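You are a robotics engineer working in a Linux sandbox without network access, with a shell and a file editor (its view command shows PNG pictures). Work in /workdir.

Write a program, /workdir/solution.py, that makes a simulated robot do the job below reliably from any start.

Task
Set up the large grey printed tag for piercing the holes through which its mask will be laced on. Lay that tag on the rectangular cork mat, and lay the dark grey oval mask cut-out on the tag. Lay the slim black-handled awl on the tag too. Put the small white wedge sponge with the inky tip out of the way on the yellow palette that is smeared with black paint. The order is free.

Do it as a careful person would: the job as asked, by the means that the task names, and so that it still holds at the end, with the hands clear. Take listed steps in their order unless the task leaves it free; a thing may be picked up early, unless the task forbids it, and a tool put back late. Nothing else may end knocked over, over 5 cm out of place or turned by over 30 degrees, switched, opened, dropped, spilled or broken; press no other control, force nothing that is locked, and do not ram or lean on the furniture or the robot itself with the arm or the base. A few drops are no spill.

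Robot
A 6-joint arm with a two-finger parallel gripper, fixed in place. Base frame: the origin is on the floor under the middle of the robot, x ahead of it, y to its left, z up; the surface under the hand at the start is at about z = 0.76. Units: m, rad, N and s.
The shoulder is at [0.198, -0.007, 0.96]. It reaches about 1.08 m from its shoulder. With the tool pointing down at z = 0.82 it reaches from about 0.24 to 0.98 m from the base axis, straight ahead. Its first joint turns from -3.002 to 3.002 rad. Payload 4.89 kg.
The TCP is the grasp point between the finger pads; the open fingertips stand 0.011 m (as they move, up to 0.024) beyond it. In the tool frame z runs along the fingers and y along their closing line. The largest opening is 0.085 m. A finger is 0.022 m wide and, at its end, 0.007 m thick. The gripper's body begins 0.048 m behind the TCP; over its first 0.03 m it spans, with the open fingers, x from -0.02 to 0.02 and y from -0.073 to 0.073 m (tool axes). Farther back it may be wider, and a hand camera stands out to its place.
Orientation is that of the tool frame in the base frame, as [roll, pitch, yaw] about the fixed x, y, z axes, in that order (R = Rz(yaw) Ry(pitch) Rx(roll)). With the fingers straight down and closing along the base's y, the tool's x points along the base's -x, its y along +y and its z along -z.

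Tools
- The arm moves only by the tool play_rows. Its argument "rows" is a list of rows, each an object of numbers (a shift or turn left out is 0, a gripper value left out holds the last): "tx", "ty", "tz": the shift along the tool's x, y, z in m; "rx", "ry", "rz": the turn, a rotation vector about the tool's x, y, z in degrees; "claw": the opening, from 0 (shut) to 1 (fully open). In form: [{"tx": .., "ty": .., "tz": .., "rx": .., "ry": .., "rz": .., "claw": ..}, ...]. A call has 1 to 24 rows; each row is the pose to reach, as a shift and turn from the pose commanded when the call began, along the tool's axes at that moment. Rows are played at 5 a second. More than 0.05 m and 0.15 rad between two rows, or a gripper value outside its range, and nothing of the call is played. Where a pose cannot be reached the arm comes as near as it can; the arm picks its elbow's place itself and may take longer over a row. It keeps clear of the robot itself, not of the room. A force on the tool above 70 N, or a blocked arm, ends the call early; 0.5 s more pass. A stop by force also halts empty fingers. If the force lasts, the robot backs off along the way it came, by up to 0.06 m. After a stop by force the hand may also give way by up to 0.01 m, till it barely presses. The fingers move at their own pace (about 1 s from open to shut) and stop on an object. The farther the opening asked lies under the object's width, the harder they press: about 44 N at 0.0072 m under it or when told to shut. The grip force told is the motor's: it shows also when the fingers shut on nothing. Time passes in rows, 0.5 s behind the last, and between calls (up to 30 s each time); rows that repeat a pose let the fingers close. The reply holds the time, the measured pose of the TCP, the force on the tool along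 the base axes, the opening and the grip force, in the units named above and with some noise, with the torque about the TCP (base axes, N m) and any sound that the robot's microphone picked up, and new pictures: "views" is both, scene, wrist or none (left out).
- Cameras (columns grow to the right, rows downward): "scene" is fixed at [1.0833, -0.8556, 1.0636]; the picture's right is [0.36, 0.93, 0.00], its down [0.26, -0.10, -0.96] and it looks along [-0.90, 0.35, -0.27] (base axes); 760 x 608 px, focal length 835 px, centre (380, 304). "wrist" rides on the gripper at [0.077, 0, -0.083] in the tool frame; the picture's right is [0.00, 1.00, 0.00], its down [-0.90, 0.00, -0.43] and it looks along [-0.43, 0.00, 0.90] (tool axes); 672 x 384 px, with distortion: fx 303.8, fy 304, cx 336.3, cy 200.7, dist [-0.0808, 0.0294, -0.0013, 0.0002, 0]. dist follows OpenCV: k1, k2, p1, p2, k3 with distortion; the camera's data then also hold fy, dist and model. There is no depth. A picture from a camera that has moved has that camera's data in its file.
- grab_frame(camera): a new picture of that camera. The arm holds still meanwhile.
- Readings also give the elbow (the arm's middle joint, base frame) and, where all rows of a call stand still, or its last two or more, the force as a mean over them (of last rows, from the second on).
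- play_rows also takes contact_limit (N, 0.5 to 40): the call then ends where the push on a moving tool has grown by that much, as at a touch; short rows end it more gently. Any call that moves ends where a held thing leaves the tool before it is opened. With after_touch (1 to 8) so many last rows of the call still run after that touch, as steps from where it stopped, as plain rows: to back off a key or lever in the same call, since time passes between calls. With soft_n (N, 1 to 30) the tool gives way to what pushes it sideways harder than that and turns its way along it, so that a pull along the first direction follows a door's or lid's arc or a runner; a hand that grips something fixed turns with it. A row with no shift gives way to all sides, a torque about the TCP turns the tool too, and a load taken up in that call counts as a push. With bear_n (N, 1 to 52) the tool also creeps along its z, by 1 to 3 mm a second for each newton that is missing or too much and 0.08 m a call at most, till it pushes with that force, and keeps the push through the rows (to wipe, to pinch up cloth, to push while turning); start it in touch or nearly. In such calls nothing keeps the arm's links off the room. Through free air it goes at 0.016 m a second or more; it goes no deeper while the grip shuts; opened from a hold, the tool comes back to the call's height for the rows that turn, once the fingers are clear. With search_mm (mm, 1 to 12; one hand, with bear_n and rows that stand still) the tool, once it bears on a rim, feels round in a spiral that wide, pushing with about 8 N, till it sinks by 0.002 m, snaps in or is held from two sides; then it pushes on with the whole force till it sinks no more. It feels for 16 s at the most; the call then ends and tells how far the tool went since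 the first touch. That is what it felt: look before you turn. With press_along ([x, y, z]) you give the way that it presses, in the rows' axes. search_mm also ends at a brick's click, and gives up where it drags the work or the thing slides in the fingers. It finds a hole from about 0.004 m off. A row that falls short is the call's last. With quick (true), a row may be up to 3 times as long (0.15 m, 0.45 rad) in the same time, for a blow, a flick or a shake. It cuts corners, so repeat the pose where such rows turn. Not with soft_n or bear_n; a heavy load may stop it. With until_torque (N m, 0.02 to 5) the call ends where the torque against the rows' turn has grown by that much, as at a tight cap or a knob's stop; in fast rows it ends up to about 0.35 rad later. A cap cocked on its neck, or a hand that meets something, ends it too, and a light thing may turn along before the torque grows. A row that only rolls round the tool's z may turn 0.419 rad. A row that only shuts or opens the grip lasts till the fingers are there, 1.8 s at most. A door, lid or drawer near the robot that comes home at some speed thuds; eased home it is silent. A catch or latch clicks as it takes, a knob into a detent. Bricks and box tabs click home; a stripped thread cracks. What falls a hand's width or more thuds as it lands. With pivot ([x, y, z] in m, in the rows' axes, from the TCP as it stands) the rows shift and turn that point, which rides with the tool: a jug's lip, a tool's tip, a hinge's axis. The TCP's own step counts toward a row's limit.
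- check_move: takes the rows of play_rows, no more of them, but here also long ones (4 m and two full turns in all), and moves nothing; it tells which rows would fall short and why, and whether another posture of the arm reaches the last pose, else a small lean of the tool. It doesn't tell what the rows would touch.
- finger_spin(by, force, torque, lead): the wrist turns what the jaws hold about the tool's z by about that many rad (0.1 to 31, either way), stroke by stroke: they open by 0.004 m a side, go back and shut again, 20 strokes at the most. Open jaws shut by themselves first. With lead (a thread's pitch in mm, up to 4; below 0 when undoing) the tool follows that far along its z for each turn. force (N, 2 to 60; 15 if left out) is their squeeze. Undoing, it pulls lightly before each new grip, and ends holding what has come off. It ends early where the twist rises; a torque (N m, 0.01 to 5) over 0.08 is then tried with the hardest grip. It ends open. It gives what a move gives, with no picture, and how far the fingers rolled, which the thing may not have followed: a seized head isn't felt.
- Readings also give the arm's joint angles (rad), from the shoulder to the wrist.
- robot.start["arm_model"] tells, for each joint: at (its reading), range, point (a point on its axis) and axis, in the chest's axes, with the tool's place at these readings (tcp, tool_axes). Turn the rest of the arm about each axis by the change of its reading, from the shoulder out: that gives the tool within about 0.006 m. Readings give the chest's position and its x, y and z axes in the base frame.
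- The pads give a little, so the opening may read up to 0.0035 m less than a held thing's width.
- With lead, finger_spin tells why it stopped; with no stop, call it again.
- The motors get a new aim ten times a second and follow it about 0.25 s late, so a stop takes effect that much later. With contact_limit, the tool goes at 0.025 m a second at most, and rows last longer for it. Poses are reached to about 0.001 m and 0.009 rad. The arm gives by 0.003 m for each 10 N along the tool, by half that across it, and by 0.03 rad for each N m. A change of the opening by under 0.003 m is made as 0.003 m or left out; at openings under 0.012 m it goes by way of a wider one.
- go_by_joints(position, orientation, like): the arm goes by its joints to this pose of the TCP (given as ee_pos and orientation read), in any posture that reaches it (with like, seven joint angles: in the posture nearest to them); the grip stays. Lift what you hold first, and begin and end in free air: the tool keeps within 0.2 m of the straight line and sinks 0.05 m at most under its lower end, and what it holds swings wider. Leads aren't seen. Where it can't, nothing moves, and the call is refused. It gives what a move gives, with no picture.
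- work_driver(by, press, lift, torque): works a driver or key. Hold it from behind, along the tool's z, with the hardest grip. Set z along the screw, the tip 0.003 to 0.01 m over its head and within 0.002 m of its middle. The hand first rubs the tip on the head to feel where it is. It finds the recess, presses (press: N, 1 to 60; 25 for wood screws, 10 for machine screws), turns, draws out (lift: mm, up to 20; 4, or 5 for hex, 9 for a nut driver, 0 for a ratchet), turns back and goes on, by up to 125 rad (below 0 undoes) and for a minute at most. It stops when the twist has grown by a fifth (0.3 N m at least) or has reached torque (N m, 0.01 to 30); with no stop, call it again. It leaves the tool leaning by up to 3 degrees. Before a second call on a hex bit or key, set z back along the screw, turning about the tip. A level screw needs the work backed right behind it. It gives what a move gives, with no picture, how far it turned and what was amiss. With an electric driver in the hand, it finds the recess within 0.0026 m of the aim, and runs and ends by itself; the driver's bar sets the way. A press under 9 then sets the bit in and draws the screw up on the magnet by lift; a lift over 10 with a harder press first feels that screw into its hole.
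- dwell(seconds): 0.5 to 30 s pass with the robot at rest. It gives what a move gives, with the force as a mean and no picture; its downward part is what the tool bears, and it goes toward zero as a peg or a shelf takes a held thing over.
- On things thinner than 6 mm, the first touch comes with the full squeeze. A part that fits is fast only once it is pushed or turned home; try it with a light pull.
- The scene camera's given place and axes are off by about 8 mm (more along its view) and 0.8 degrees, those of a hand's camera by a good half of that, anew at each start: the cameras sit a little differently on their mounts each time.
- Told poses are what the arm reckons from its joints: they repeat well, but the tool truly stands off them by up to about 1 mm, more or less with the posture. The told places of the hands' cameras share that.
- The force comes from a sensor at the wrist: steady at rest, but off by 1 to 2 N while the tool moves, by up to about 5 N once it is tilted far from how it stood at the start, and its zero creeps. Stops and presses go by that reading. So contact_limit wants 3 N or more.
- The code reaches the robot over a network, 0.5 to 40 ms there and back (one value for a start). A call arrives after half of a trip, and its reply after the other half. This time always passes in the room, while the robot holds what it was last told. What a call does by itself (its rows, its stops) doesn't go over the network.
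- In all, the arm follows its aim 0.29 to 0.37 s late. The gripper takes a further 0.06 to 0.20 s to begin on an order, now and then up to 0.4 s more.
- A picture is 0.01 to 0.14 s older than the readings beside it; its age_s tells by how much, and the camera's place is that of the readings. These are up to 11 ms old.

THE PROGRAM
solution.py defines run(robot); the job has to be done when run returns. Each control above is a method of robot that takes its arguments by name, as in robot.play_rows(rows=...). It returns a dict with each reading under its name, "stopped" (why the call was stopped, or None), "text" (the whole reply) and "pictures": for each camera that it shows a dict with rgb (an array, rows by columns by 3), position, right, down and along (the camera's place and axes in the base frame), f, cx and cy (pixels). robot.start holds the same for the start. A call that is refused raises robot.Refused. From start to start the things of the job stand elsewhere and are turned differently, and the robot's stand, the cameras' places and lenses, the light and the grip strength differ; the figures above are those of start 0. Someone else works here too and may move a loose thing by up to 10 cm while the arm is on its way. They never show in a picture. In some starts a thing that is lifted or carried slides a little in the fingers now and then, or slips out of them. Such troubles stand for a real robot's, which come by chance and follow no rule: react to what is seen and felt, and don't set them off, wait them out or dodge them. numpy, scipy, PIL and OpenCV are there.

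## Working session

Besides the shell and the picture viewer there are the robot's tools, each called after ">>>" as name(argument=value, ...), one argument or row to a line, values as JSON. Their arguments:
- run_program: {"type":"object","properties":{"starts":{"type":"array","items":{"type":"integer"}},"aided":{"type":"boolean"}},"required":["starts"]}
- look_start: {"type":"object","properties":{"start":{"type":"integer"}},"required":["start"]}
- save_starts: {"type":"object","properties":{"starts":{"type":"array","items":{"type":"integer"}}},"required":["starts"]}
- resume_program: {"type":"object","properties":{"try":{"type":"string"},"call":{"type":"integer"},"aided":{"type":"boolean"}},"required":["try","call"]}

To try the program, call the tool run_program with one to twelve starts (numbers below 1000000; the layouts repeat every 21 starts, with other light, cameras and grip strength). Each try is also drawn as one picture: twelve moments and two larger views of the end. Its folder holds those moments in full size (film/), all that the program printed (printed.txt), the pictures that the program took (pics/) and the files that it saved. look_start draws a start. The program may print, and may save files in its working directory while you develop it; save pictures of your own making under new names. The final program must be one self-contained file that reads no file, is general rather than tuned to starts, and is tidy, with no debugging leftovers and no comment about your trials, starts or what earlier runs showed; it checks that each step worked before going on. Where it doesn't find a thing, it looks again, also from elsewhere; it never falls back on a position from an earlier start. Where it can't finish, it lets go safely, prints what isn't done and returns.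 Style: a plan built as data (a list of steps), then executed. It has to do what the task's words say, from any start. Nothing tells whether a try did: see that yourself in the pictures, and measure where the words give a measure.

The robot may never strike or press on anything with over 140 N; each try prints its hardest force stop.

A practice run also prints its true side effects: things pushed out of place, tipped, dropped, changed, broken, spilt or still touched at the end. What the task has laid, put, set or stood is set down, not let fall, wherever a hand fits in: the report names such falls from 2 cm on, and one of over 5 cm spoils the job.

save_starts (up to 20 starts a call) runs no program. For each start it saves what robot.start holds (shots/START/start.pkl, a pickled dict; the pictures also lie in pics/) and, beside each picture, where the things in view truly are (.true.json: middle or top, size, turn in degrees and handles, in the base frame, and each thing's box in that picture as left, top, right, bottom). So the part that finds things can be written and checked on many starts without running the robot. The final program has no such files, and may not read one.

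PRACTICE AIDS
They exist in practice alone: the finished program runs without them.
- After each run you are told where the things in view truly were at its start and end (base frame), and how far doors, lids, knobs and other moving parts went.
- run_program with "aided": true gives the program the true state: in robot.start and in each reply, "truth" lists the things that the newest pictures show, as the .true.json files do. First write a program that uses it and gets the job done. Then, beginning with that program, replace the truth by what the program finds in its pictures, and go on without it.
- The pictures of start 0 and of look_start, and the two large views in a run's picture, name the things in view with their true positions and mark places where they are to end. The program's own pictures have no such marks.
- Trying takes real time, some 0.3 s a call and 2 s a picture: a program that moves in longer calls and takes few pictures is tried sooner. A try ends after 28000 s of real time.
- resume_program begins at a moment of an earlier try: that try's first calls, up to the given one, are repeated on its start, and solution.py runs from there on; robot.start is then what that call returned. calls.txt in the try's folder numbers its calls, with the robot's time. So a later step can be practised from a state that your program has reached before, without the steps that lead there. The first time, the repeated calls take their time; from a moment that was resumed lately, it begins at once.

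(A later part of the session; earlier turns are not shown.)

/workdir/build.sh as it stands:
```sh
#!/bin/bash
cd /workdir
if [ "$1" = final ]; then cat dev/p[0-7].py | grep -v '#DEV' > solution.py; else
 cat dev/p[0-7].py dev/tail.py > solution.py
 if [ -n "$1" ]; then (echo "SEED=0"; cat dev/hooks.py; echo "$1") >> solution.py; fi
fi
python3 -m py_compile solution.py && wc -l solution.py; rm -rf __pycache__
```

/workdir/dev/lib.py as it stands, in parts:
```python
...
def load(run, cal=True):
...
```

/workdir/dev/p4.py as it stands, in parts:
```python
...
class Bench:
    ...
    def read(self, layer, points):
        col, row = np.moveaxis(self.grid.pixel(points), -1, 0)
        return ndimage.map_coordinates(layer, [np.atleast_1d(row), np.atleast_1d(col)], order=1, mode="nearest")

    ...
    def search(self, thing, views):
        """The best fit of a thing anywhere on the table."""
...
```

View /tmp/t.png

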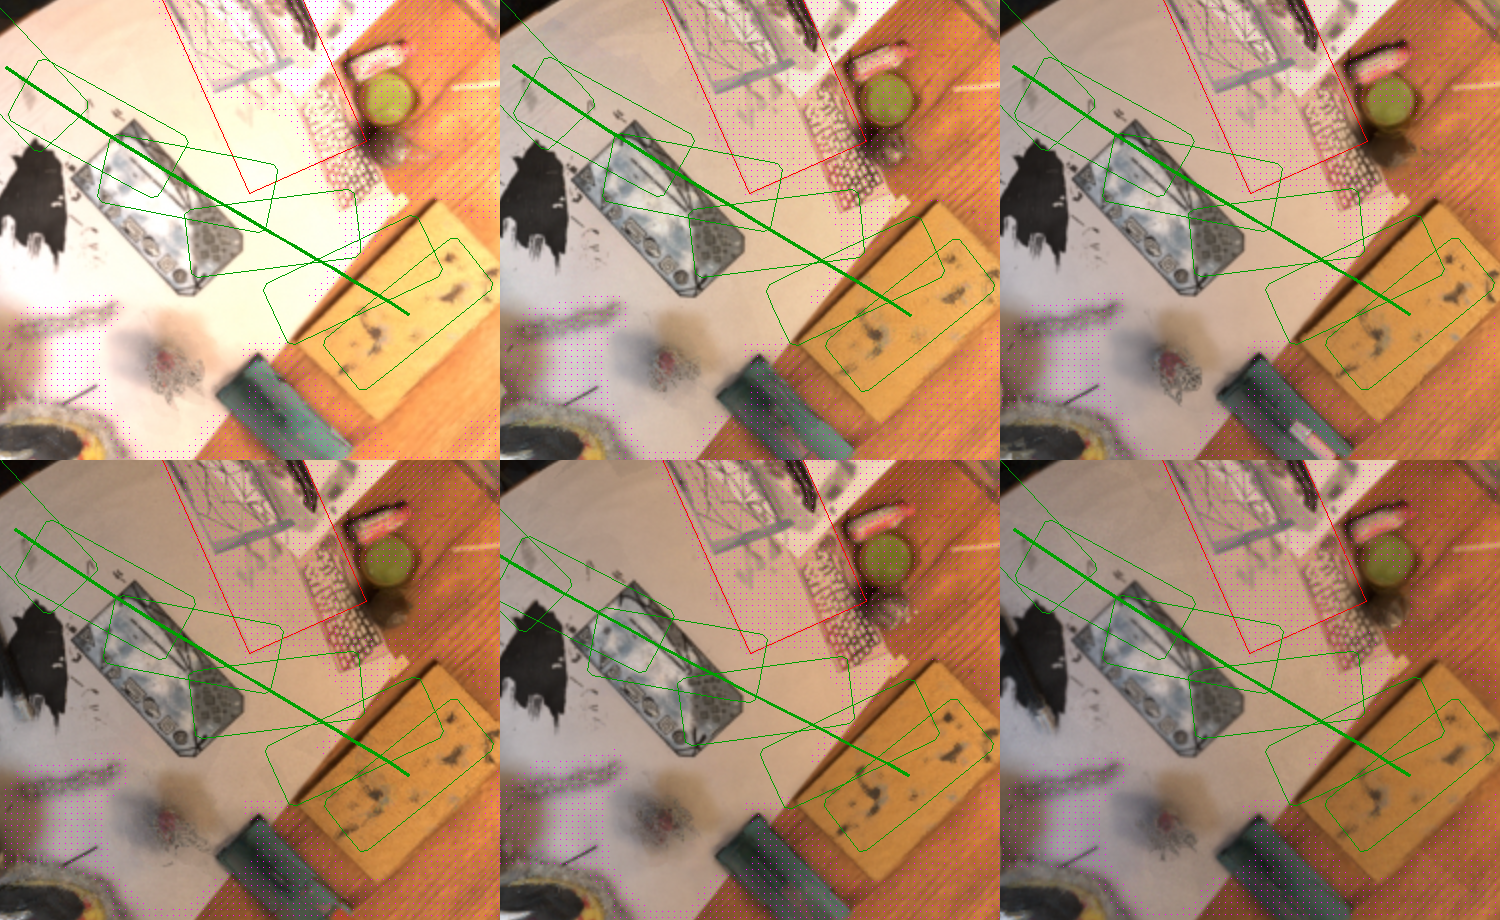

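```bash
cd /workdir && ./build.sh "DROP={'tag':(0.6,0.95)}"
```

```text
1818 solution.py
```

>>> run_program(
  starts=[250,251,252,253,254,255],
  aided=true,
)

```text
start 250: the program ran to its end; ended at 907 s after 285 calls; force stops 2, the hardest at 70 N; side effects: leaf stencil was pushed out of place; picture: runs/062_start250/film.png
truly, at the start (base frame, m): printed tag middle [0.42, -0.517, 0.761], turned -137.0 degrees; cork piercing mat top [0.665, -0.615, 0.768], turned -135.0 degrees; mask cut-out middle [0.424, -0.665, 0.804], turned -135.0 degrees; awl middle [0.226, -0.472, 0.767], turned 124.0 degrees; wedge sponge middle [0.23, -0.588, 0.767]; paint palette middle [0.3, -0.761, 0.765], turned -135.0 degrees; painted sheet middle [0.537, -0.284, 0.76], its own corners [[0.517, -0.165, 0.76], [0.418, -0.264, 0.76], [0.558, -0.404, 0.761], [0.657, -0.305, 0.76]], 100% lying open; leaf stencil middle [0.52, -0.366, 0.761], its own corners [[0.53, -0.233, 0.761], [0.413, -0.285, 0.761], [0.509, -0.499, 0.76], [0.626, -0.447, 0.761]], 100% lying open; elastic offcut middle [0.607, -0.367, 0.761]; gel plate middle [0.735, -0.212, 0.766], turned -135.0 degrees; small glue bottle middle [0.639, -0.368, 0.768], turned -66.0 degrees; rubber stamp middle [0.778, -0.071, 0.799], turned -45.0 degrees; shallow paint pot middle [0.645, -0.405, 0.768], turned -135.0 degrees; lid middle [0.648, -0.454, 0.818], turned 15.0 degrees; brick stencil middle [0.598, -0.444, 0.76], its own corners [[0.597, -0.37, 0.76], [0.546, -0.391, 0.76], [0.598, -0.519, 0.76], [0.649, -0.498, 0.76]], 100% lying open; medium jar middle [0.648, -0.454, 0.79], turned 15.0 degrees
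truly, at the end (base frame, m): printed tag middle [0.665, -0.616, 0.769], turned -47.0 degrees; cork piercing mat top [0.662, -0.617, 0.768], turned -135.0 degrees; mask cut-out middle [0.679, -0.622, 0.77], turned -62.0 degrees; awl middle [0.638, -0.601, 0.776], turned -137.0 degrees; wedge sponge middle [0.302, -0.752, 0.775]; paint palette middle [0.3, -0.761, 0.765], turned -135.0 degrees; punch lever middle [0.55, -0.733, 0.826], turned to -0.0 degrees (shut 0.0, open 24.0); punch pin middle [0.514, -0.698, 0.787], slid to -0.0 (shut 0.0, open 0.006); cork piercing mat middle [0.662, -0.617, 0.764], turned -135.0 degrees; lever punch middle [0.543, -0.727, 0.782], turned -135.0 degrees; lid middle [0.648, -0.454, 0.818], turned 15.0 degrees; thread spool middle [0.422, -0.662, 0.782], turned -135.0 degrees; medium jar middle [0.648, -0.454, 0.79], turned 15.0 degrees; brick stencil middle [0.562, -0.453, 0.76], its own corners [[0.573, -0.38, 0.76], [0.519, -0.392, 0.76], [0.55, -0.527, 0.76], [0.604, -0.514, 0.76]], 100% lying open; shallow paint pot middle [0.645, -0.405, 0.768], turned -135.0 degrees; black lacing cord middle [0.456, -0.873, 0.761]
truly, parts that move: rubber roller turns from 0 (shut) to 360 (open) degrees: -0 at the start, -0 to -0 on the way, -0 at the end; punch pin slides from 0 (shut) to 6 (open) mm: -0 at the start, -0 to -0 on the way, -0 at the end; punch lever turns from 0 (shut) to 24 (open) degrees: -0 at the start, -0 to -0 on the way, -0 at the end; binder clip handle turns from 0 (shut) to 32 (open) degrees: -0 at the start, -0 to -0 on the way, -0 at the end
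Setback while trying to lay the tag on the mat: test: the held thing left the tool
Setback while trying to lay the tag on the mat: stopped in row 8: the force on the tool passed its limit at 70 N (the readings are from after the stop); the commanded pose is now the measured one
Setback while trying to lay the tag on the mat: stopped in row 3: the force on the tool passed its limit at 70 N (the readings are from after the stop); the commanded pose is now the measured one
Setback while trying to lay the tag on the mat: stopped in row 3: the force on the tool changed by as much as was asked; the commanded pose now lies on the row's line, as far along as the tool got

start 251: the program ran to its end; ended at 671 s after 286 calls; force stops 0; side effects: brick stencil was pushed out of place; picture: runs/062_start251/film.png
truly, at the start (base frame, m): printed tag middle [0.42, -0.446, 0.761], turned -137.0 degrees; cork piercing mat top [0.665, -0.544, 0.768], turned -135.0 degrees; mask cut-out middle [0.424, -0.594, 0.804], turned -135.0 degrees; awl middle [0.221, -0.393, 0.767], turned -68.0 degrees; wedge sponge middle [0.23, -0.517, 0.767]; paint palette middle [0.3, -0.69, 0.765], turned -135.0 degrees; leaf stencil middle [0.52, -0.295, 0.761], its own corners [[0.53, -0.162, 0.761], [0.413, -0.214, 0.761], [0.509, -0.429, 0.76], [0.626, -0.376, 0.761]], 100% lying open; short eyelash yarn middle [0.327, -0.558, 0.761]; thread spool middle [0.424, -0.594, 0.782], turned -135.0 degrees; lid middle [0.648, -0.383, 0.818], turned 15.0 degrees; brick stencil middle [0.598, -0.374, 0.76], its own corners [[0.597, -0.299, 0.76], [0.546, -0.32, 0.76], [0.598, -0.448, 0.76], [0.649, -0.427, 0.76]], 100% lying open; painted sheet middle [0.537, -0.213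, 0.76], its own corners [[0.517, -0.094, 0.76], [0.418, -0.193, 0.76], [0.558, -0.333, 0.761], [0.657, -0.234, 0.76]], 100% lying open; coffee mug middle [0.223, -0.641, 0.81], turned -127.0 degrees; cord offcut middle [0.339, -0.63, 0.761]; medium jar middle [0.648, -0.383, 0.79], turned 15.0 degrees; punch pin middle [0.514, -0.627, 0.787], slid to -0.0 (shut 0.0, open 0.006)
truly, at the end (base frame, m): printed tag middle [0.65, -0.554, 0.769], turned -46.0 degrees; cork piercing mat top [0.676, -0.561, 0.768], turned -143.0 degrees; mask cut-out middle [0.424, -0.594, 0.804], turned -135.0 degrees; awl middle [0.221, -0.393, 0.767], turned -68.0 degrees; wedge sponge middle [0.293, -0.682, 0.775]; paint palette middle [0.3, -0.69, 0.765], turned -135.0 degrees; long eyelash yarn middle [0.338, -0.662, 0.761]; plastic card middle [0.292, -0.717, 0.767], turned -135.0 degrees; cord offcut middle [0.339, -0.63, 0.761]; coffee mug middle [0.223, -0.641, 0.81], turned -127.0 degrees; thread spool middle [0.424, -0.594, 0.782], turned -135.0 degrees; rinse jar middle [0.245, -0.788, 0.813], turned -135.0 degrees; plastic spatula middle [0.238, -0.695, 0.764], turned -135.0 degrees; short eyelash yarn middle [0.327, -0.558, 0.761]; punch lever middle [0.55, -0.662, 0.826], turned to -0.0 degrees (shut 0.0, open 24.0); punch pin middle [0.514, -0.627, 0.787], slid to -0.0 (shut 0.0, open 0.006)
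truly, parts that move: punch pin slides from 0 (shut) to 6 (open) mm: -0 at the start, -0 to -0 on the way, -0 at the end; rubber roller turns from 0 (shut) to 360 (open) degrees: -0 at the start, -0 to -0 on the way, -0 at the end; punch lever turns from 0 (shut) to 24 (open) degrees: -0 at the start, -0 to -0 on the way, -0 at the end; binder clip handle turns from 0 (shut) to 32 (open) degrees: -0 at the start, -0 to -0 on the way, -0 at the end
Setback while trying to lay the tag on the mat: test: the held thing left the tool
Setback while trying to lay the tag on the mat: stopped in row 9: the force on the tool changed by as much as was asked; the commanded pose now lies on the row's line, as far along as the tool got
Setback while trying to lay the tag on the mat: the mat is nowhere to be seen
Setback while trying to lay the tag on the mat: the mat is nowhere to be seen
Setback while trying to lay the tag on the mat: the mat is nowhere to be seen
Not done: lay the tag on the mat (the mat is nowhere to be seen).
Not done: lay the mask on the tag (its support is not in place).
Not done: lay the awl on the tag (its support is not in place).

start 252: the program ran to its end; ended at 1237 s after 485 calls; force stops 2, the hardest at 70 N; side effects: none; picture: runs/062_start252/film.png
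truly, at the start (base frame, m): printed tag middle [0.42, -0.517, 0.761], turned -137.0 degrees; cork piercing mat top [0.665, -0.615, 0.768], turned -135.0 degrees; mask cut-out middle [0.424, -0.665, 0.804], turned -135.0 degrees; awl middle [0.159, -0.488, 0.767], turned 4.0 degrees; wedge sponge middle [0.23, -0.588, 0.767]; paint palette middle [0.3, -0.761, 0.765], turned -135.0 degrees; leaf stencil middle [0.52, -0.366, 0.761], its own corners [[0.53, -0.233, 0.761], [0.413, -0.285, 0.761], [0.509, -0.499, 0.76], [0.626, -0.447, 0.761]], 100% lying open; painted sheet middle [0.537, -0.284, 0.76], its own corners [[0.517, -0.165, 0.76], [0.418, -0.264, 0.76], [0.558, -0.404, 0.761], [0.657, -0.305, 0.76]], 100% lying open; brick stencil middle [0.598, -0.444, 0.76], its own corners [[0.597, -0.37, 0.76], [0.546, -0.391, 0.76], [0.598, -0.519, 0.76], [0.649, -0.498, 0.76]], 100% lying open; small glue bottle middle [0.639, -0.368, 0.768], turned -66.0 degrees; lid middle [0.648, -0.454, 0.818], turned 15.0 degrees; shallow paint pot middle [0.645, -0.405, 0.768], turned -135.0 degrees; medium jar middle [0.648, -0.454, 0.79], turned 15.0 degrees; short eyelash yarn middle [0.327, -0.628, 0.761]; thread spool middle [0.424, -0.665, 0.782], turned -135.0 degrees
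truly, at the end (base frame, m): printed tag middle [0.665, -0.622, 0.769], turned -46.0 degrees; cork piercing mat top [0.665, -0.615, 0.768], turned -135.0 degrees; mask cut-out middle [0.671, -0.638, 0.77], turned 149.0 degrees; awl middle [0.652, -0.592, 0.776], turned 44.0 degrees; wedge sponge middle [0.303, -0.752, 0.775]; paint palette middle [0.3, -0.761, 0.765], turned -135.0 degrees; punch lever middle [0.55, -0.733, 0.826], turned to -0.0 degrees (shut 0.0, open 24.0); cork piercing mat middle [0.665, -0.615, 0.764], turned -135.0 degrees; lever punch middle [0.543, -0.727, 0.782], turned -135.0 degrees; lid middle [0.648, -0.454, 0.818], turned 15.0 degrees; thread spool middle [0.422, -0.662, 0.782], turned -135.0 degrees; medium jar middle [0.648, -0.454, 0.79], turned 15.0 degrees; brick stencil middle [0.598, -0.444, 0.76], its own corners [[0.597, -0.37, 0.76], [0.546, -0.391, 0.76], [0.598, -0.519, 0.76], [0.649, -0.498, 0.76]], 100% lying open; shallow paint pot middle [0.645, -0.405, 0.768], turned -135.0 degrees; small glue bottle middle [0.639, -0.368, 0.768], turned -66.0 degrees; short eyelash yarn middle [0.327, -0.628, 0.761]
truly, parts that move: rubber roller turns from 0 (shut) to 360 (open) degrees: -0 at the start, -0 to -0 on the way, -0 at the end; punch lever turns from 0 (shut) to 24 (open) degrees: -0 at the start, -0 to -0 on the way, -0 at the end; binder clip handle turns from 0 (shut) to 32 (open) degrees: -0 at the start, -0 to -0 on the way, -0 at the end; punch pin slides from 0 (shut) to 6 (open) mm: -0 at the start, -0 to -0 on the way, -0 at the end
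Setback while trying to lay the tag on the mat: stopped in row 14: the held thing left the tool; the commanded pose is now the measured one
Setback while trying to lay the tag on the mat: stopped in row 1: the force on the tool passed its limit at 70 N (the readings are from after the stop); the commanded pose is now the measured one
Setback while trying to lay the tag on the mat: stopped in row 4: the force on the tool passed its limit at 70 N (the readings are from after the stop); the commanded pose is now the measured one
Setback while trying to lay the tag on the mat: stopped in row 3: the force on the tool changed by as much as was asked; the commanded pose now lies on the row's line, as far along as the tool got
Setback while trying to lay the tag on the mat: the fingers cannot get under the tag

start 253: the program ran to its end; ended at 1015 s after 319 calls; force stops 0; side effects: leaf stencil was pushed out of place; picture: runs/062_start253/film.png
truly, at the start (base frame, m): printed tag middle [0.42, -0.517, 0.761], turned -137.0 degrees; cork piercing mat top [0.665, -0.615, 0.768], turned -135.0 degrees; mask cut-out middle [0.424, -0.665, 0.804], turned -135.0 degrees; awl middle [0.177, -0.501, 0.767], turned -168.0 degrees; wedge sponge middle [0.23, -0.588, 0.767]; paint palette middle [0.3, -0.761, 0.765], turned -135.0 degrees; painted sheet middle [0.537, -0.284, 0.76], its own corners [[0.517, -0.165, 0.76], [0.418, -0.264, 0.76], [0.558, -0.404, 0.761], [0.657, -0.305, 0.76]], 100% lying open; leaf stencil middle [0.52, -0.366, 0.761], its own corners [[0.53, -0.233, 0.761], [0.413, -0.285, 0.761], [0.509, -0.499, 0.76], [0.626, -0.447, 0.761]], 100% lying open; elastic offcut middle [0.607, -0.367, 0.761]; small glue bottle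 middle [0.639, -0.368, 0.768], turned -66.0 degrees; shallow paint pot middle [0.645, -0.405, 0.768], turned -135.0 degrees; lid middle [0.648, -0.454, 0.818], turned 15.0 degrees; brick stencil middle [0.598, -0.444, 0.76], its own corners [[0.597, -0.37, 0.76], [0.546, -0.391, 0.76], [0.598, -0.519, 0.76], [0.649, -0.498, 0.76]], 100% lying open; gel plate middle [0.735, -0.212, 0.766], turned -135.0 degrees; medium jar middle [0.648, -0.454, 0.79], turned 15.0 degrees; rubber stamp middle [0.778, -0.071, 0.799], turned -45.0 degrees
truly, at the end (base frame, m): printed tag middle [0.623, -0.618, 0.769], turned -45.0 degrees; cork piercing mat top [0.623, -0.618, 0.768], turned -132.0 degrees; mask cut-out middle [0.626, -0.632, 0.77], turned 136.0 degrees; awl middle [0.608, -0.589, 0.776], turned 46.0 degrees; wedge sponge middle [0.301, -0.752, 0.775]; paint palette middle [0.3, -0.761, 0.765], turned -135.0 degrees; lid middle [0.648, -0.454, 0.818], turned 15.0 degrees; cork piercing mat middle [0.623, -0.618, 0.764], turned -132.0 degrees; medium jar middle [0.648, -0.454, 0.79], turned 15.0 degrees; punch lever middle [0.549, -0.733, 0.826], turned to -0.0 degrees (shut 0.0, open 24.0); brick stencil middle [0.598, -0.444, 0.76], its own corners [[0.597, -0.37, 0.76], [0.546, -0.391, 0.76], [0.598, -0.519, 0.76], [0.649, -0.498, 0.76]], 100% lying open; punch pin middle [0.514, -0.698, 0.787], slid to -0.0 (shut 0.0, open 0.006); thread spool middle [0.422, -0.662, 0.782], turned -135.0 degrees; lever punch middle [0.543, -0.727, 0.782], turned -135.0 degrees; shallow paint pot middle [0.645, -0.405, 0.768], turned -135.0 degrees; small glue bottle middle [0.639, -0.368, 0.768], turned -66.0 degrees
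truly, parts that move: rubber roller turns from 0 (shut) to 360 (open) degrees: -0 at the start, -0 to -0 on the way, -0 at the end; punch pin slides from 0 (shut) to 6 (open) mm: -0 at the start, -0 to -0 on the way, -0 at the end; punch lever turns from 0 (shut) to 24 (open) degrees: -0 at the start, -0 to -0 on the way, -0 at the end; binder clip handle turns from 0 (shut) to 32 (open) degrees: -0 at the start, -0 to -0 on the way, -0 at the end
Setback while trying to lay the tag on the mat: test: the held thing left the tool
Setback while trying to lay the tag on the mat: the mat has been moved

start 254: the program ran to its end; ended at 714 s after 234 calls; force stops 0; side effects: leaf stencil was pushed out of place; picture: runs/062_start254/film.png
truly, at the start (base frame, m): printed tag middle [0.491, -0.517, 0.761], turned -137.0 degrees; cork piercing mat top [0.736, -0.615, 0.768], turned -135.0 degrees; mask cut-out middle [0.495, -0.665, 0.804], turned -135.0 degrees; awl middle [0.27, -0.519, 0.767], turned 65.0 degrees; wedge sponge middle [0.301, -0.588, 0.767]; paint palette middle [0.371, -0.761, 0.765], turned -135.0 degrees; ink roller middle [0.112, -0.647, 0.77], turned -135.0 degrees; rubber roller middle [0.144, -0.679, 0.777], turned to -0.0 degrees (shut 0.0, open 360.0); coffee mug middle [0.293, -0.712, 0.81], turned -127.0 degrees; computer mouse middle [0.177, -0.76, 0.773], turned -135.0 degrees; short eyelash yarn middle [0.398, -0.628, 0.761]; plastic spatula middle [0.309, -0.765, 0.764], turned -135.0 degrees; plastic cup middle [0.253, -0.821, 0.797], turned -135.0 degrees; cord offcut middle [0.41, -0.701, 0.761]
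truly, at the end (base frame, m): printed tag middle [0.726, -0.678, 0.769], turned -36.0 degrees; cork piercing mat top [0.736, -0.616, 0.768], turned -135.0 degrees; mask cut-out middle [0.495, -0.665, 0.804], turned -135.0 degrees; awl middle [0.684, -0.112, 0.767], turned 53.0 degrees; wedge sponge middle [0.373, -0.751, 0.775]; paint palette middle [0.371, -0.761, 0.765], turned -135.0 degrees; long eyelash yarn middle [0.408, -0.733, 0.761]; plastic card middle [0.363, -0.788, 0.767], turned -135.0 degrees; cord offcut middle [0.41, -0.701, 0.761]; coffee mug middle [0.293, -0.712, 0.81], turned -127.0 degrees; thread spool middle [0.495, -0.665, 0.782], turned -135.0 degrees; rinse jar middle [0.316, -0.859, 0.813], turned -135.0 degrees; plastic spatula middle [0.309, -0.765, 0.764], turned -135.0 degrees; short eyelash yarn middle [0.398, -0.628, 0.761]; punch lever middle [0.62, -0.733, 0.826], turned to -0.0 degrees (shut 0.0, open 24.0); punch pin middle [0.585, -0.698, 0.787], slid to -0.0 (shut 0.0, open 0.006)
truly, parts that move: rubber roller turns from 0 (shut) to 360 (open) degrees: -0 at the start, -0 to -0 on the way, -0 at the end; binder clip handle turns from 0 (shut) to 32 (open) degrees: -0 at the start, -0 to -0 on the way, -0 at the end; punch lever turns from 0 (shut) to 24 (open) degrees: -0 at the start, -0 to -0 on the way, -0 at the end; punch pin slides from 0 (shut) to 6 (open) mm: -0 at the start, -0 to -0 on the way, -0 at the end
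Setback while trying to lay the tag on the mat: test: the held thing left the tool
Setback while trying to lay the tag on the mat: the hand cannot get at the tag's rim
Setback while trying to lay the tag on the mat: the hand cannot get at the tag's rim
Setback while trying to lay the tag on the mat: the hand cannot get at the tag's rim
Setback while trying to lay the tag on the mat: the hand cannot get at the tag's rim
Setback while trying to lay the tag on the mat: the hand cannot get at the tag's rim
Setback while trying to lay the tag on the mat: the hand cannot get at the tag's rim
Setback while trying to lay the tag on the mat: the hand cannot get at the tag's rim
Not done: lay the tag on the mat (it sticks out by 0.050 m).
Not done: lay the mask on the tag (its support is not in place).
Not done: lay the awl on the tag (its support is not in place).

start 255: the program ran to its end; ended at 525 s after 190 calls; force stops 0; side effects: none; picture: runs/062_start255/film.png
truly, at the start (base frame, m): printed tag middle [0.42, -0.517, 0.761], turned -137.0 degrees; cork piercing mat top [0.665, -0.615, 0.768], turned -135.0 degrees; mask cut-out middle [0.424, -0.665, 0.804], turned -135.0 degrees; awl middle [0.161, -0.486, 0.767], turned 72.0 degrees; wedge sponge middle [0.23, -0.588, 0.767]; paint palette middle [0.3, -0.761, 0.765], turned -135.0 degrees; ink roller middle [0.041, -0.647, 0.77], turned -135.0 degrees; rubber roller middle [0.073, -0.679, 0.777], turned to -0.0 degrees (shut 0.0, open 360.0); computer mouse middle [0.106, -0.76, 0.773], turned -135.0 degrees; coffee mug middle [0.223, -0.712, 0.81], turned -127.0 degrees; plastic cup middle [0.183, -0.821, 0.797], turned -135.0 degrees; marker pen middle [-0.03, -0.903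, 0.769], turned 35.0 degrees; plastic spatula middle [0.238, -0.765, 0.764], turned -135.0 degrees; short eyelash yarn middle [0.327, -0.628, 0.761]; marker pen cap middle [-0.001, -0.943, 0.769], turned 35.0 degrees; cup of creamer middle [0.099, -0.933, 0.788], turned -135.0 degrees
truly, at the end (base frame, m): printed tag middle [0.648, -0.613, 0.769], turned -44.0 degrees; cork piercing mat top [0.665, -0.615, 0.768], turned -135.0 degrees; mask cut-out middle [0.654, -0.627, 0.77], turned 151.0 degrees; awl middle [0.634, -0.584, 0.776], turned 46.0 degrees; wedge sponge middle [0.295, -0.752, 0.775]; paint palette middle [0.3, -0.761, 0.765], turned -135.0 degrees; lid middle [0.648, -0.454, 0.818], turned 15.0 degrees; cork piercing mat middle [0.665, -0.615, 0.764], turned -135.0 degrees; medium jar middle [0.648, -0.454, 0.79], turned 15.0 degrees; punch lever middle [0.55, -0.733, 0.826], turned to -0.0 degrees (shut 0.0, open 24.0); brick stencil middle [0.598, -0.444, 0.76], its own corners [[0.597, -0.37, 0.76], [0.546, -0.391, 0.76], [0.598, -0.519, 0.76], [0.649, -0.498, 0.76]], 100% lying open; shallow paint pot middle [0.645, -0.405, 0.768], turned -135.0 degrees; punch pin middle [0.514, -0.698, 0.787], slid to -0.0 (shut 0.0, open 0.006); small glue bottle middle [0.639, -0.368, 0.768], turned -66.0 degrees; lever punch middle [0.543, -0.727, 0.782], turned -135.0 degrees; blank tag middle [0.859, -0.364, 0.761], turned -135.0 degrees
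truly, parts that move: rubber roller turns from 0 (shut) to 360 (open) degrees: -0 at the start, -0 to -0 on the way, -0 at the end; binder clip handle turns from 0 (shut) to 32 (open) degrees: -0 at the start, -0 to -0 on the way, -0 at the end; punch lever turns from 0 (shut) to 24 (open) degrees: -0 at the start, -0 to -0 on the way, -0 at the end; punch pin slides from 0 (shut) to 6 (open) mm: -0 at the start, -0 to -0 on the way, -0 at the end
Setback while trying to lay the tag on the mat: test: the held thing left the tool
Setback while trying to lay the awl on the tag: stopped in row 16: the held thing left the tool; the commanded pose is now the measured one
```

```bash
cd /workdir && cp final_057.py.bak solution.py && for s in 250 251; do echo "#### $s"; sed -n '/^plan tag/,/== lay the mask/p' runs/062_start$s/out.txt | grep -v "  pic\|^confirm\|spot awl\|spot sponge\|spot mat 0.[89]\|survey" | cut -c1-150 | head -64; done
```

```text
#### 250
plan tag room 0.0140 cost 0.0025 bite 223 -0.049 -1 lay -45
took tag 0.0012 27.7
TEST drop at 0.66
travel [ 0.607 -0.623  0.857] lift 0.00 aside 0.00 room 0.025
TROUBLE test: the held thing left the tool
     [moved call 85] printed tag [ 0.276 -0.367  0.761] -> [ 0.53  -0.531  0.761] -76.0 0
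  spot tag 0.79 [ 0.5293 -0.5318  0.7601] 15 err 1mm
  spot tag 0.79 [ 0.5293 -0.5322  0.7601] 15 err 1mm
slide cost 5.7 effort 3.8 extra 1.00 to [ 0.197 -0.417] twist -60 stretches 4 F 6.0
plan awl room 0.0140 cost 0.0116 grip cost 0.0000
took awl 0.0139 34.7
     [moved call 96] awl [ 0.226 -0.472  0.767] -> [ 0.226 -0.472  0.795] 125.0 1
hold: end 0.049 [0.0, 0.10000000149011612, 0.0, 0.0, 0.20000000298023224, 0.20000000298023224, 0.20000000298023224, 0.20000000298023224, 0.30000001192
travel [ 0.381 -0.391  0.811] lift 0.00 aside 0.00 room 0.025
over awl 0.0139 34.4
touch dz 0.0003 [0.1, -0.4, 0.2]
     [moved call 104] awl [ 0.226 -0.472  0.795] -> [ 0.371 -0.391  0.767] 159.0 26
  spot tag 0.77 [ 0.5293 -0.5322  0.7601] 14 err 1mm
slide cost 5.6 effort 3.8 extra 1.00 to [ 0.197 -0.417] twist -60 stretches 4 F 6.0
   push F 0.5 z 0.7850
  STOP call 113 stopped in row 8: the force on the tool passed its limit at 70 N (the readings are from after the stop); the commanded pose is now the
TROUBLE stopped in row 8: the force on the tool passed its limit at 70 N (the readings are from after the stop); the commanded pose is now the measure
     [moved call 117] printed tag [ 0.53  -0.531  0.761] -> [ 0.508 -0.532  0.761] -77.0 0
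     [moved call 117] brick stencil [ 0.598 -0.444  0.76 ] -> [ 0.581 -0.447  0.76 ] None None
  spot tag 0.82 [ 0.5073 -0.5334  0.7601] 14 err 2mm
  spot tag 0.82 [ 0.5073 -0.5334  0.7601] 14 err 2mm
slide cost 5.3 effort 3.7 extra 1.00 to [ 0.197 -0.417] twist -60 stretches 3 F 6.0
     [moved call 121] leaf stencil [ 0.52  -0.366  0.761] -> [ 0.516 -0.364  0.761] None None
   push F 0.5 z 0.7853
   push F 4.1 z 0.7852
  STOP call 130 stopped in row 3: the force on the tool passed its limit at 70 N (the readings are from after the stop); the commanded pose is now the
TROUBLE stopped in row 3: the force on the tool passed its limit at 70 N (the readings are from after the stop); the commanded pose is now the measure
     [moved call 134] printed tag [ 0.508 -0.532  0.761] -> [ 0.472 -0.533  0.761] -79.0 0
     [moved call 134] brick stencil [ 0.581 -0.447  0.76 ] -> [ 0.565 -0.453  0.76 ] None None
     [moved call 138] leaf stencil [ 0.516 -0.364  0.761] -> [ 0.508 -0.361  0.761] None None
  spot tag 0.85 [ 0.4719 -0.5332  0.7601] 10 err 0mm
  spot tag 0.85 [ 0.4715 -0.5332  0.7601] 10 err 1mm
slide cost 4.4 effort 3.6 extra 0.00 to [ 0.167 -0.443] twist -60 stretches 3 F 6.0
   push F 0.4 z 0.7851
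   push F 4.8 z 0.7850
   push F 4.6 z 0.7851
     [moved call 153] printed tag [ 0.472 -0.533  0.761] -> [ 0.378 -0.512  0.761] -87.0 0
     [moved call 153] awl [ 0.371 -0.391  0.767] -> [ 0.367 -0.389  0.767] 162.0 36
  spot tag 0.83 [ 0.3772 -0.5132  0.7601] 3 err 1mm
slide cost 2.6 effort 2.6 extra 0.00 to [ 0.251 -0.373] twist 40 stretches 2 F 6.0
     [moved call 155] leaf stencil [ 0.508 -0.361  0.761] -> [ 0.497 -0.358  0.761] None None
plan awl room 0.0140 cost 0.0209 grip cost 0.0000
took awl 0.0139 34.7
     [moved call 162] awl [ 0.367 -0.389  0.767] -> [ 0.367 -0.389  0.795] 163.0 36
hold: end 0.050 [0.0, 0.0, 0.10000000149011612, -0.0, -0.10000000149011612, -0.20000000298023224, -0.10000000149011612, -0.20000000298023224, -0.20000
travel [ 0.527 -0.542  0.811] lift 0.00 aside 0.00 room 0.014
over awl 0.0139 34.5
touch dz 0.0008 [0.4, 0.0, 0.4]
     [moved call 170] awl [ 0.367 -0.389  0.795] -> [ 0.52  -0.55   0.767] -127.0 45
  spot tag 0.81 [ 0.3772 -0.5132  0.7601] 3 err 1mm
slide cost 2.6 effort 2.6 extra 0.00 to [ 0.251 -0.373] twist 40 stretches 2 F 6.0
   push F 0.6 z 0.7851
   push F 5.3 z 0.7852
   push F 3.8 z 0.7850
     [moved call 182] printed tag [ 0.378 -0.512  0.761] -> [ 0.315 -0.446  0.761] -67.0 0
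     [moved call 182] leaf stencil [ 0.497 -0.358  0.761] -> [ 0.472 -0.303  0.761] None None
     [moved call 182] painted sheet [ 0.537 -0.284  0.76 ] -> [ 0.538 -0.274  0.76 ] None None
  spot tag 0.85 [ 0.3143 -0.4471  0.7601] 23 err 1mm
slide cost 1.8 effort 1.8 extra 0.00 to [ 0.251 -0.373] twist 20 stretches 1 F 6.0
#### 251
plan tag room 0.0140 cost 0.0025 bite 223 -0.049 -1 lay -45
took tag 0.0011 19.0
TEST drop at 0.76
travel [ 0.608 -0.551  0.857] lift 0.00 aside 0.00 room 0.023
TROUBLE test: the held thing left the tool
     [moved call 85] printed tag [ 0.281 -0.298  0.761] -> [ 0.587 -0.489  0.766] -64.0 4
  spot mat 0.64 [ 0.6656 -0.5441  0.7597] 45 err 1mm
  spot tag 0.72 [ 0.5872 -0.4895  0.7597] 26 err 1mm
   push F 0.4 z 0.7840
TROUBLE stopped in row 9: the force on the tool changed by as much as was asked; the commanded pose now lies on the row's line, as far along as the to
     [moved call 96] printed tag [ 0.587 -0.489  0.766] -> [ 0.602 -0.496  0.767] -58.0 6
  spot mat 0.53 [ 0.6676 -0.5461  0.7597] 46 err 3mm
  spot tag 0.74 [ 0.6016 -0.4971  0.7597] 31 err 1mm
   push F 0.1 z 0.7838
   push F 2.6 z 0.7841
     [moved call 109] printed tag [ 0.602 -0.496  0.767] -> [ 0.628 -0.52   0.769] -36.0 0
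  spot mat 0.56 [ 0.6648 -0.5457  0.7597] 45 err 1mm
  spot tag 0.79 [ 0.6274 -0.5195  0.7677] 55 err 1mm
overhang tag 0.0461
  spot mat 0.56 [ 0.6648 -0.5457  0.7597] 45 err 1mm
  spot tag 0.79 [ 0.6274 -0.5195  0.7677] 55 err 1mm
   push F 1.2 z 0.7838
   push F 2.6 z 0.7837
     [moved call 119] printed tag [ 0.628 -0.52   0.769] -> [ 0.637 -0.526  0.769] -28.0 0
  spot mat 0.59 [ 0.666  -0.5465  0.7597] 46 err 2mm
  spot tag 0.77 [ 0.6367 -0.5253  0.7677] 63 err 1mm
overhang tag 0.0452
  spot mat 0.59 [ 0.666  -0.5465  0.7597] 46 err 2mm
  spot tag 0.77 [ 0.6367 -0.5253  0.7677] 63 err 1mm
   push F 0.7 z 0.7868
   push F 2.4 z 0.7868
     [moved call 130] printed tag [ 0.637 -0.526  0.769] -> [ 0.646 -0.549  0.769] -42.0 0
     [moved call 130] cork piercing mat [ 0.665 -0.544  0.768] -> [ 0.67  -0.552  0.768] -138.0 None
     [moved call 130] lid [ 0.648 -0.383  0.818] -> [ 0.669 -0.387  0.818] 40.0 0
     [moved call 130] medium jar [ 0.648 -0.383  0.79 ] -> [ 0.669 -0.387  0.79 ] 40.0 0
     [moved call 130] brick stencil [ 0.598 -0.374  0.76 ] -> [ 0.632 -0.408  0.76 ] None None
     [moved call 130] shallow paint pot [ 0.645 -0.335  0.768] -> [ 0.657 -0.334  0.768] -126.0 0
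  spot mat 0.46 [ 0.67   -0.5517  0.7597] 43 err 0mm
  spot tag 0.77 [ 0.646  -0.5484  0.7677] 48 err 1mm
overhang tag 0.0133
  spot mat 0.46 [ 0.67   -0.5517  0.7597] 43 err 0mm
  spot tag 0.77 [ 0.646  -0.5484  0.7677] 48 err 1mm
   push F 0.6 z 0.7865
   push F 2.2 z 0.7865
     [moved call 140] printed tag [ 0.646 -0.549  0.769] -> [ 0.65  -0.554  0.769] -46.0 0
     [moved call 140] cork piercing mat [ 0.67  -0.552  0.768] -> [ 0.676 -0.561  0.768] -143.0 None
     [moved call 140] brick stencil [ 0.632 -0.408  0.76 ] -> [ 0.641 -0.425  0.76 ] None None
  spot mat 0.40 [ 0.6768 -0.5605  0.7597] 37 err 1mm
  spot mat 0.42 [ 0.6748 -0.5605  0.7597] 37 err 1mm
  spot mat 0.41 [ 0.6792 -0.5649  0.7597] 39 err 5mm
  spot mat 0.41 [ 0.786  -0.4165  0.7597] 45 err 182mm
TROUBLE the mat is nowhere to be seen
TROUBLE the mat is nowhere to be seen
TROUBLE the mat is nowhere to be seen
== lay the mask on the tag  t=631.6
```

```bash
cd /workdir && cat > dev/after.py <<'E'
import sys,re,glob,pickle,cv2,numpy as np
ims=[]
for run in sorted(glob.glob('/workdir/runs/'+sys.argv[1]+'*')):
    t=open(run+'/out.txt').read(); L=pickle.load(open(run+'/log.pkl','rb'))
    t=t[t.index('TROUBLE'):]
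    P=[int(a) for a in re.findall(r'pic (\d+)\n(?:.*\n){0,1}?  spot tag',t)][:3]
    P+=[P[-1]]*(3-len(P))
    for p in P:
        im=cv2.imdecode(L[p]['pic']['rgb'],1)[...,::-1].copy(); im=cv2.resize(im[:300],None,fx=0.85,fy=0.85,interpolation=cv2.INTER_AREA)
        cv2.putText(im,'%s c%d'%(run[-3:],L[p]['call']),(5,25),0,0.8,(0,255,0),2); ims.append(im)
cv2.imwrite('/tmp/t.png',np.vstack([np.hstack(ims[i:i+3]) for i in range(0,len(ims),3)]))
E
python3 dev/after.py 062
```

```text
(no output)
```

View /tmp/t.png

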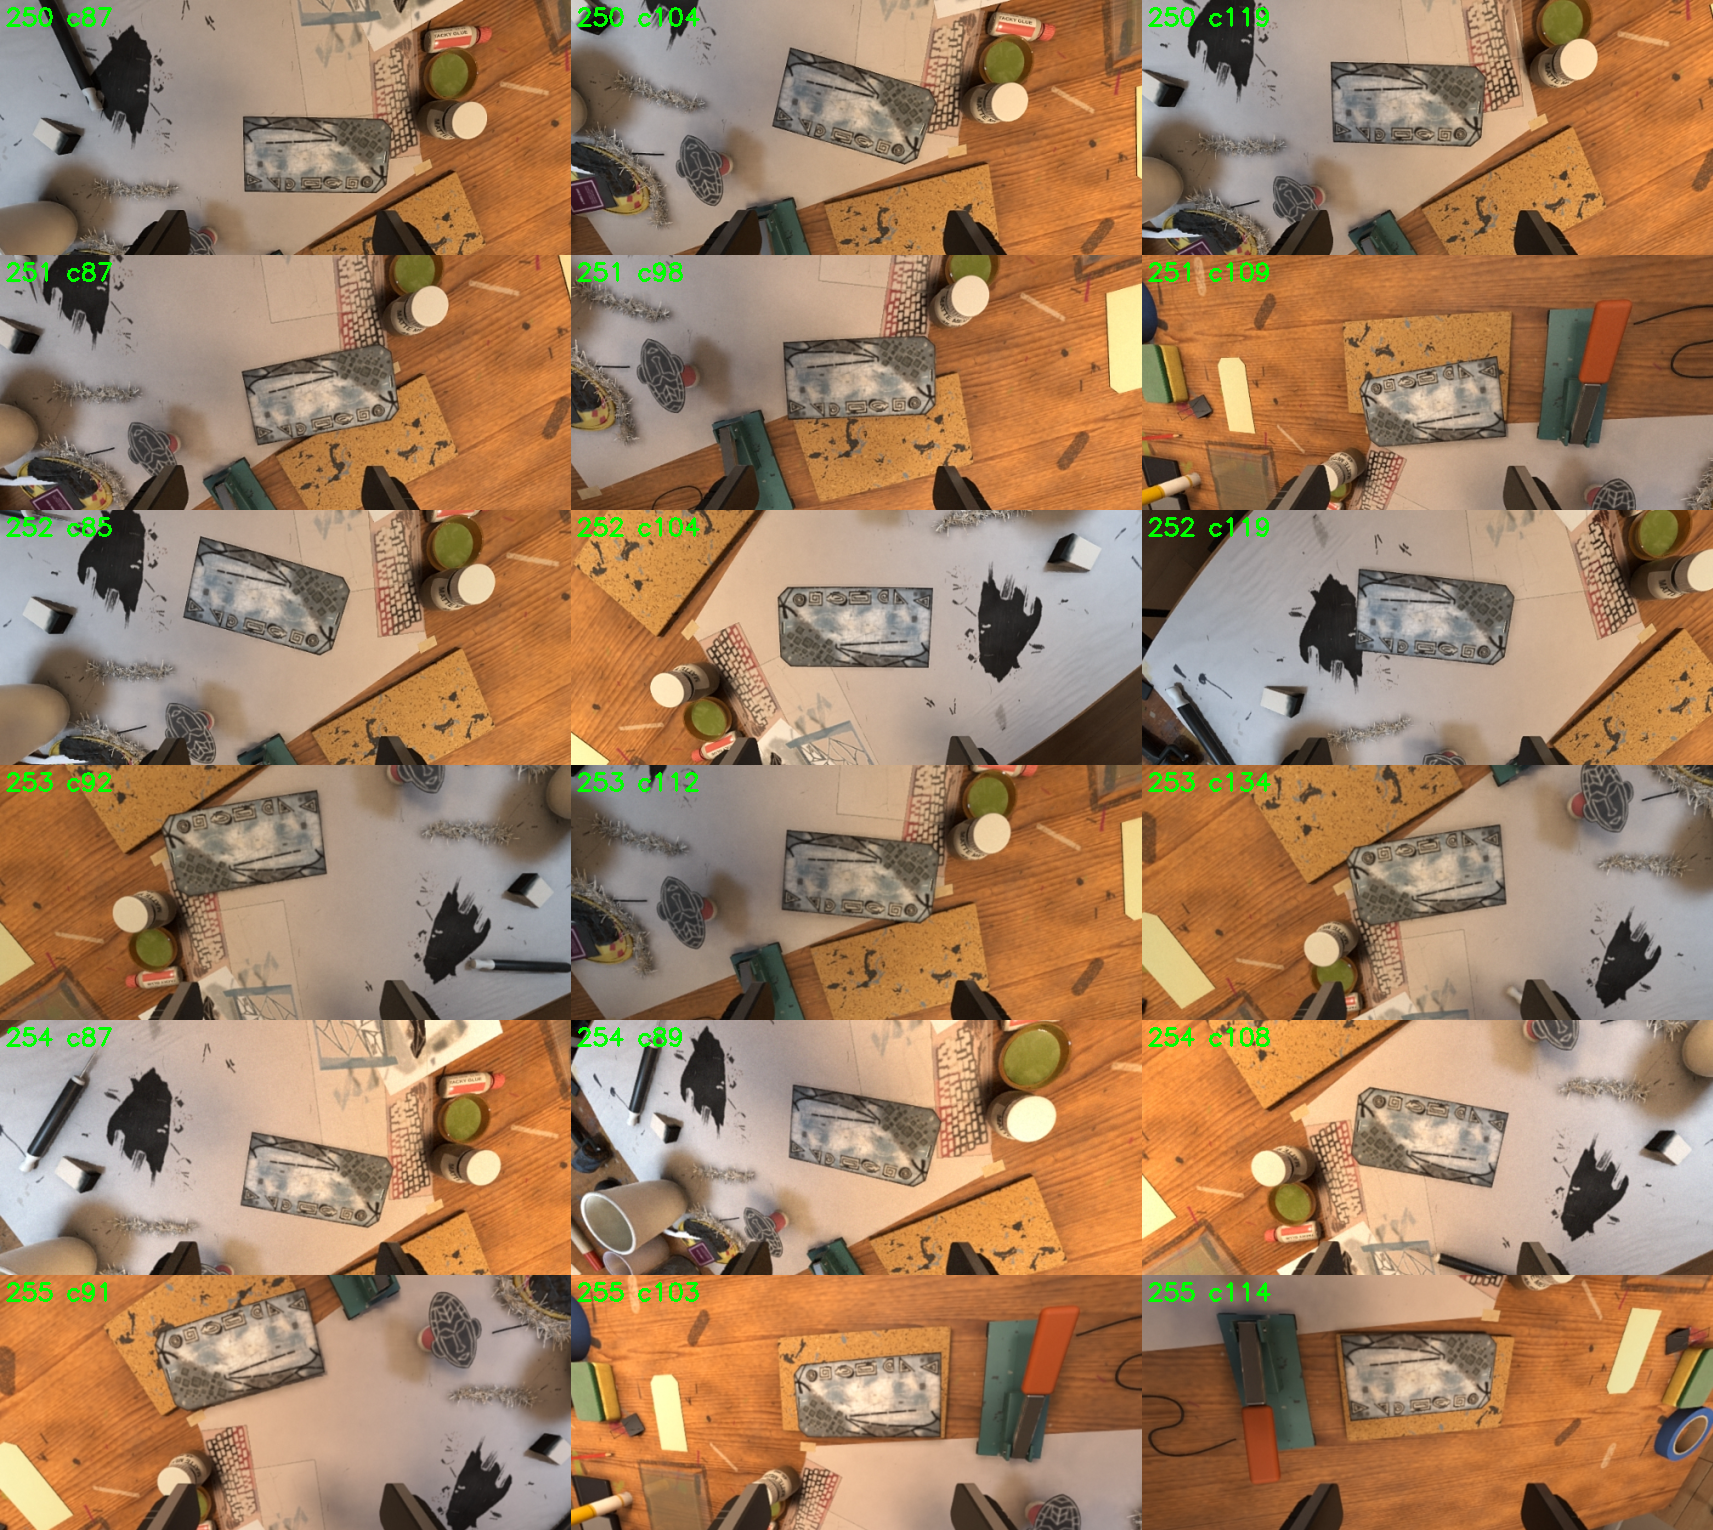

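```bash
cd /workdir && cat > dev/track.py <<'E'
import sys,re,glob,pickle,cv2,numpy as np
rows=[]
for run in sorted(sum([glob.glob('/workdir/runs/'+a+'*') for a in sys.argv[1:]],[])):
    L=pickle.load(open(run+'/log.pkl','rb')); T={}; frames=[]; last=None
    t=open(run+'/out.txt').read(); first=int(re.search(r'pic (\d+)',t[t.index('TROUBLE'):])[1])
    for i,l in enumerate(L):
        for e in l.get('truth') or []:
            if 'centre' in e: T[e['name']]=e
        if i<first or 'printed tag' not in T: continue
        key=np.round(np.array(T['printed tag']['centre']),2).tolist()
        if key!=last: frames.append(None); last=key
        frames[-1]=(l['call'],dict(T))
    o=np.array(frames[0][1]['thread spool']['centre'][:2]); ims=[]
    for call,T in frames[:8]:
        im=np.full((215,215,3),255,np.uint8); px=lambda P:np.rint(np.array([[(p[0]-o[0]+0.26)*350,(0.47-(p[1]-o[1]))*350] for p in P])).astype(np.int32)
        for n,e in T.items():
            col={'printed tag':(255,0,0),'leaf stencil':(0,0,255),'brick stencil':(0,120,255),'awl':(0,0,0),'cork piercing mat':(0,150,150)}.get(n,(170,170,170))
            if 'corners' in e: cv2.polylines(im,[px(e['corners'])],True,col)
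            elif n in('printed tag','awl','cork piercing mat'):
                y=np.radians(e['yaw']+(90 if n=='printed tag' else 0)); a,b={'printed tag':(.0855,.044),'awl':(.095,.007),'cork piercing mat':(.1,.057)}[n]
                u,v=np.array([np.cos(y),np.sin(y)]),np.array([-np.sin(y),np.cos(y)])
                cv2.polylines(im,[px([np.array(e['centre'][:2])+s*a*u+r*b*v for s,r in((1,1),(1,-1),(-1,-1),(-1,1))])],True,col)
            else: cv2.circle(im,tuple(px([e['centre']])[0].tolist()),3,col)
        cv2.putText(im,'%s c%d'%(run[-3:],call),(3,14),0,0.5,(0,120,0),1); im[:,-1]=0; im[-1]=0; ims.append(im)
    rows.append(np.hstack(ims+[ims[0]*0+255]*(8-len(ims))))
cv2.imwrite('/tmp/t.png',np.vstack(rows))
E
python3 dev/track.py 062_start250 062_start252 062_start253 062_start254; for s in 252 253 254; do echo "## $s"; sed -n '/^TROUBLE/,/== lay the mask/p' runs/062_start$s/out.txt | grep "^slide\|^plan\|STOP\|stencil\|^took\|^touch" | cut -c1-105 | head -19; done
```

```text
## 252
slide cost 3.8 effort 3.5 extra 0.00 to [ 0.196 -0.418] twist -60 stretches 3 F 6.0
plan awl room 0.0128 cost 0.0331 grip cost 0.0048
took awl 0.014 44.4
touch dz 0.0003 [0.3, -0.2, 0.1]
slide cost 3.9 effort 3.5 extra 0.00 to [ 0.196 -0.418] twist -60 stretches 3 F 6.0
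  STOP call 113 stopped in row 1: the force on the tool passed its limit at 70 N (the readings are from a
     [moved call 119] leaf stencil [ 0.52  -0.366  0.761] -> [ 0.503 -0.356  0.761] None None
slide cost 2.8 effort 2.7 extra 0.00 to [ 0.226 -0.392] twist -40 stretches 2 F 6.0
  STOP call 129 stopped in row 4: the force on the tool passed its limit at 70 N (the readings are from a
     [moved call 137] leaf stencil [ 0.503 -0.356  0.761] -> [ 0.488 -0.356  0.761] None None
slide cost 2.0 effort 2.0 extra 0.00 to [ 0.316 -0.33 ] twist -20 stretches 2 F 6.0
     [moved call 152] leaf stencil [ 0.488 -0.356  0.761] -> [ 0.491 -0.35   0.761] None None
slide cost 2.0 effort 2.0 extra 0.00 to [ 0.316 -0.33 ] twist -20 stretches 1 F 6.0
     [moved call 165] leaf stencil [ 0.491 -0.35   0.761] -> [ 0.507 -0.343  0.761] None None
slide cost 1.4 effort 1.4 extra 0.00 to [ 0.316 -0.33 ] twist -20 stretches 1 F 6.0
     [moved call 176] leaf stencil [ 0.507 -0.343  0.761] -> [ 0.508 -0.352  0.761] None None
slide cost 1.4 effort 1.4 extra 0.00 to [ 0.316 -0.33 ] twist -20 stretches 1 F 6.0
slide cost 1.4 effort 1.4 extra 0.00 to [ 0.316 -0.33 ] twist -20 stretches 1 F 6.0
slide cost 1.4 effort 1.4 extra 0.00 to [ 0.316 -0.33 ] twist -20 stretches 1 F 6.0
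## 253
slide cost 6.9 effort 4.5 extra 1.00 to [ 0.167 -0.444] twist -80 stretches 4 F 6.0
plan awl room 0.0140 cost 0.0093 grip cost 0.0000
took awl 0.014 37.0
touch dz 0.0004 [0.1, 0.3, 1.6]
slide cost 6.9 effort 4.5 extra 1.00 to [ 0.167 -0.444] twist -80 stretches 4 F 6.0
plan sponge room 0.0140 cost 0.0089 grip cost 0.0062
took sponge 0.02 0.8
touch dz 0.0008 [1.0, -0.6, 1.4]
slide cost 7.0 effort 4.5 extra 1.00 to [ 0.167 -0.444] twist -80 stretches 4 F 6.0
slide cost 6.4 effort 4.1 extra 1.00 to [ 0.211 -0.404] twist -80 stretches 3 F 6.0
plan awl room 0.0140 cost 0.0066 grip cost 0.0000
took awl 0.0135 36.3
touch dz 0.0004 [0.1, -0.3, 0.9]
slide cost 6.6 effort 4.0 extra 1.00 to [ 0.227 -0.392] twist -80 stretches 3 F 6.0
slide cost 2.9 effort 2.9 extra 0.00 to [ 0.291 -0.344] twist 40 stretches 2 F 6.0
     [moved call 183] leaf stencil [ 0.52  -0.366  0.761] -> [ 0.51  -0.358  0.761] None None
plan awl room 0.0140 cost 0.0132 grip cost 0.0000
took awl 0.0135 36.7
touch dz 0.0000 [-0.3, -0.1, 0.6]
## 254
slide cost 4.4 effort 3.3 extra 1.00 to [ 0.28  -0.403] twist -40 stretches 3 F 6.0
plan awl room 0.0140 cost 0.0250 grip cost 0.0000
took awl 0.0136 35.6
touch dz 0.0006 [-0.6, 1.1, 2.6]
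slide cost 4.5 effort 3.3 extra 1.00 to [ 0.28  -0.403] twist -40 stretches 3 F 6.0
     [moved call 126] leaf stencil [ 0.59  -0.366  0.761] -> [ 0.571 -0.373  0.761] None None
slide cost 2.4 effort 2.4 extra 0.00 to [ 0.346 -0.353] twist -20 stretches 2 F 6.0
     [moved call 128] brick stencil [ 0.668 -0.444  0.76 ] -> [ 0.66  -0.449  0.76 ] None None
plan awl room 0.0140 cost 0.0140 grip cost 0.0000
took awl 0.0136 34.7
touch dz 0.0003 [0.2, 1.4, 0.8]
slide cost 2.4 effort 2.4 extra 0.00 to [ 0.346 -0.353] twist -20 stretches 2 F 6.0
     [moved call 156] leaf stencil [ 0.571 -0.373  0.761] -> [ 0.564 -0.335  0.761] None None
slide cost 1.9 effort 1.9 extra 0.00 to [ 0.346 -0.353] twist -20 stretches 1 F 6.0
     [moved call 169] leaf stencil [ 0.564 -0.335  0.761] -> [ 0.539 -0.323  0.761] None None
plan tag room 0.0140 cost 0.0025 bite 245 -0.049 -1 lay -45
took tag 0.0012 28.5
     [moved call 177] leaf stencil [ 0.539 -0.323  0.761] -> [ 0.693 -0.497  0.823] None None
touch dz 0.0003 [1.2, 4.1, 3.6]
```

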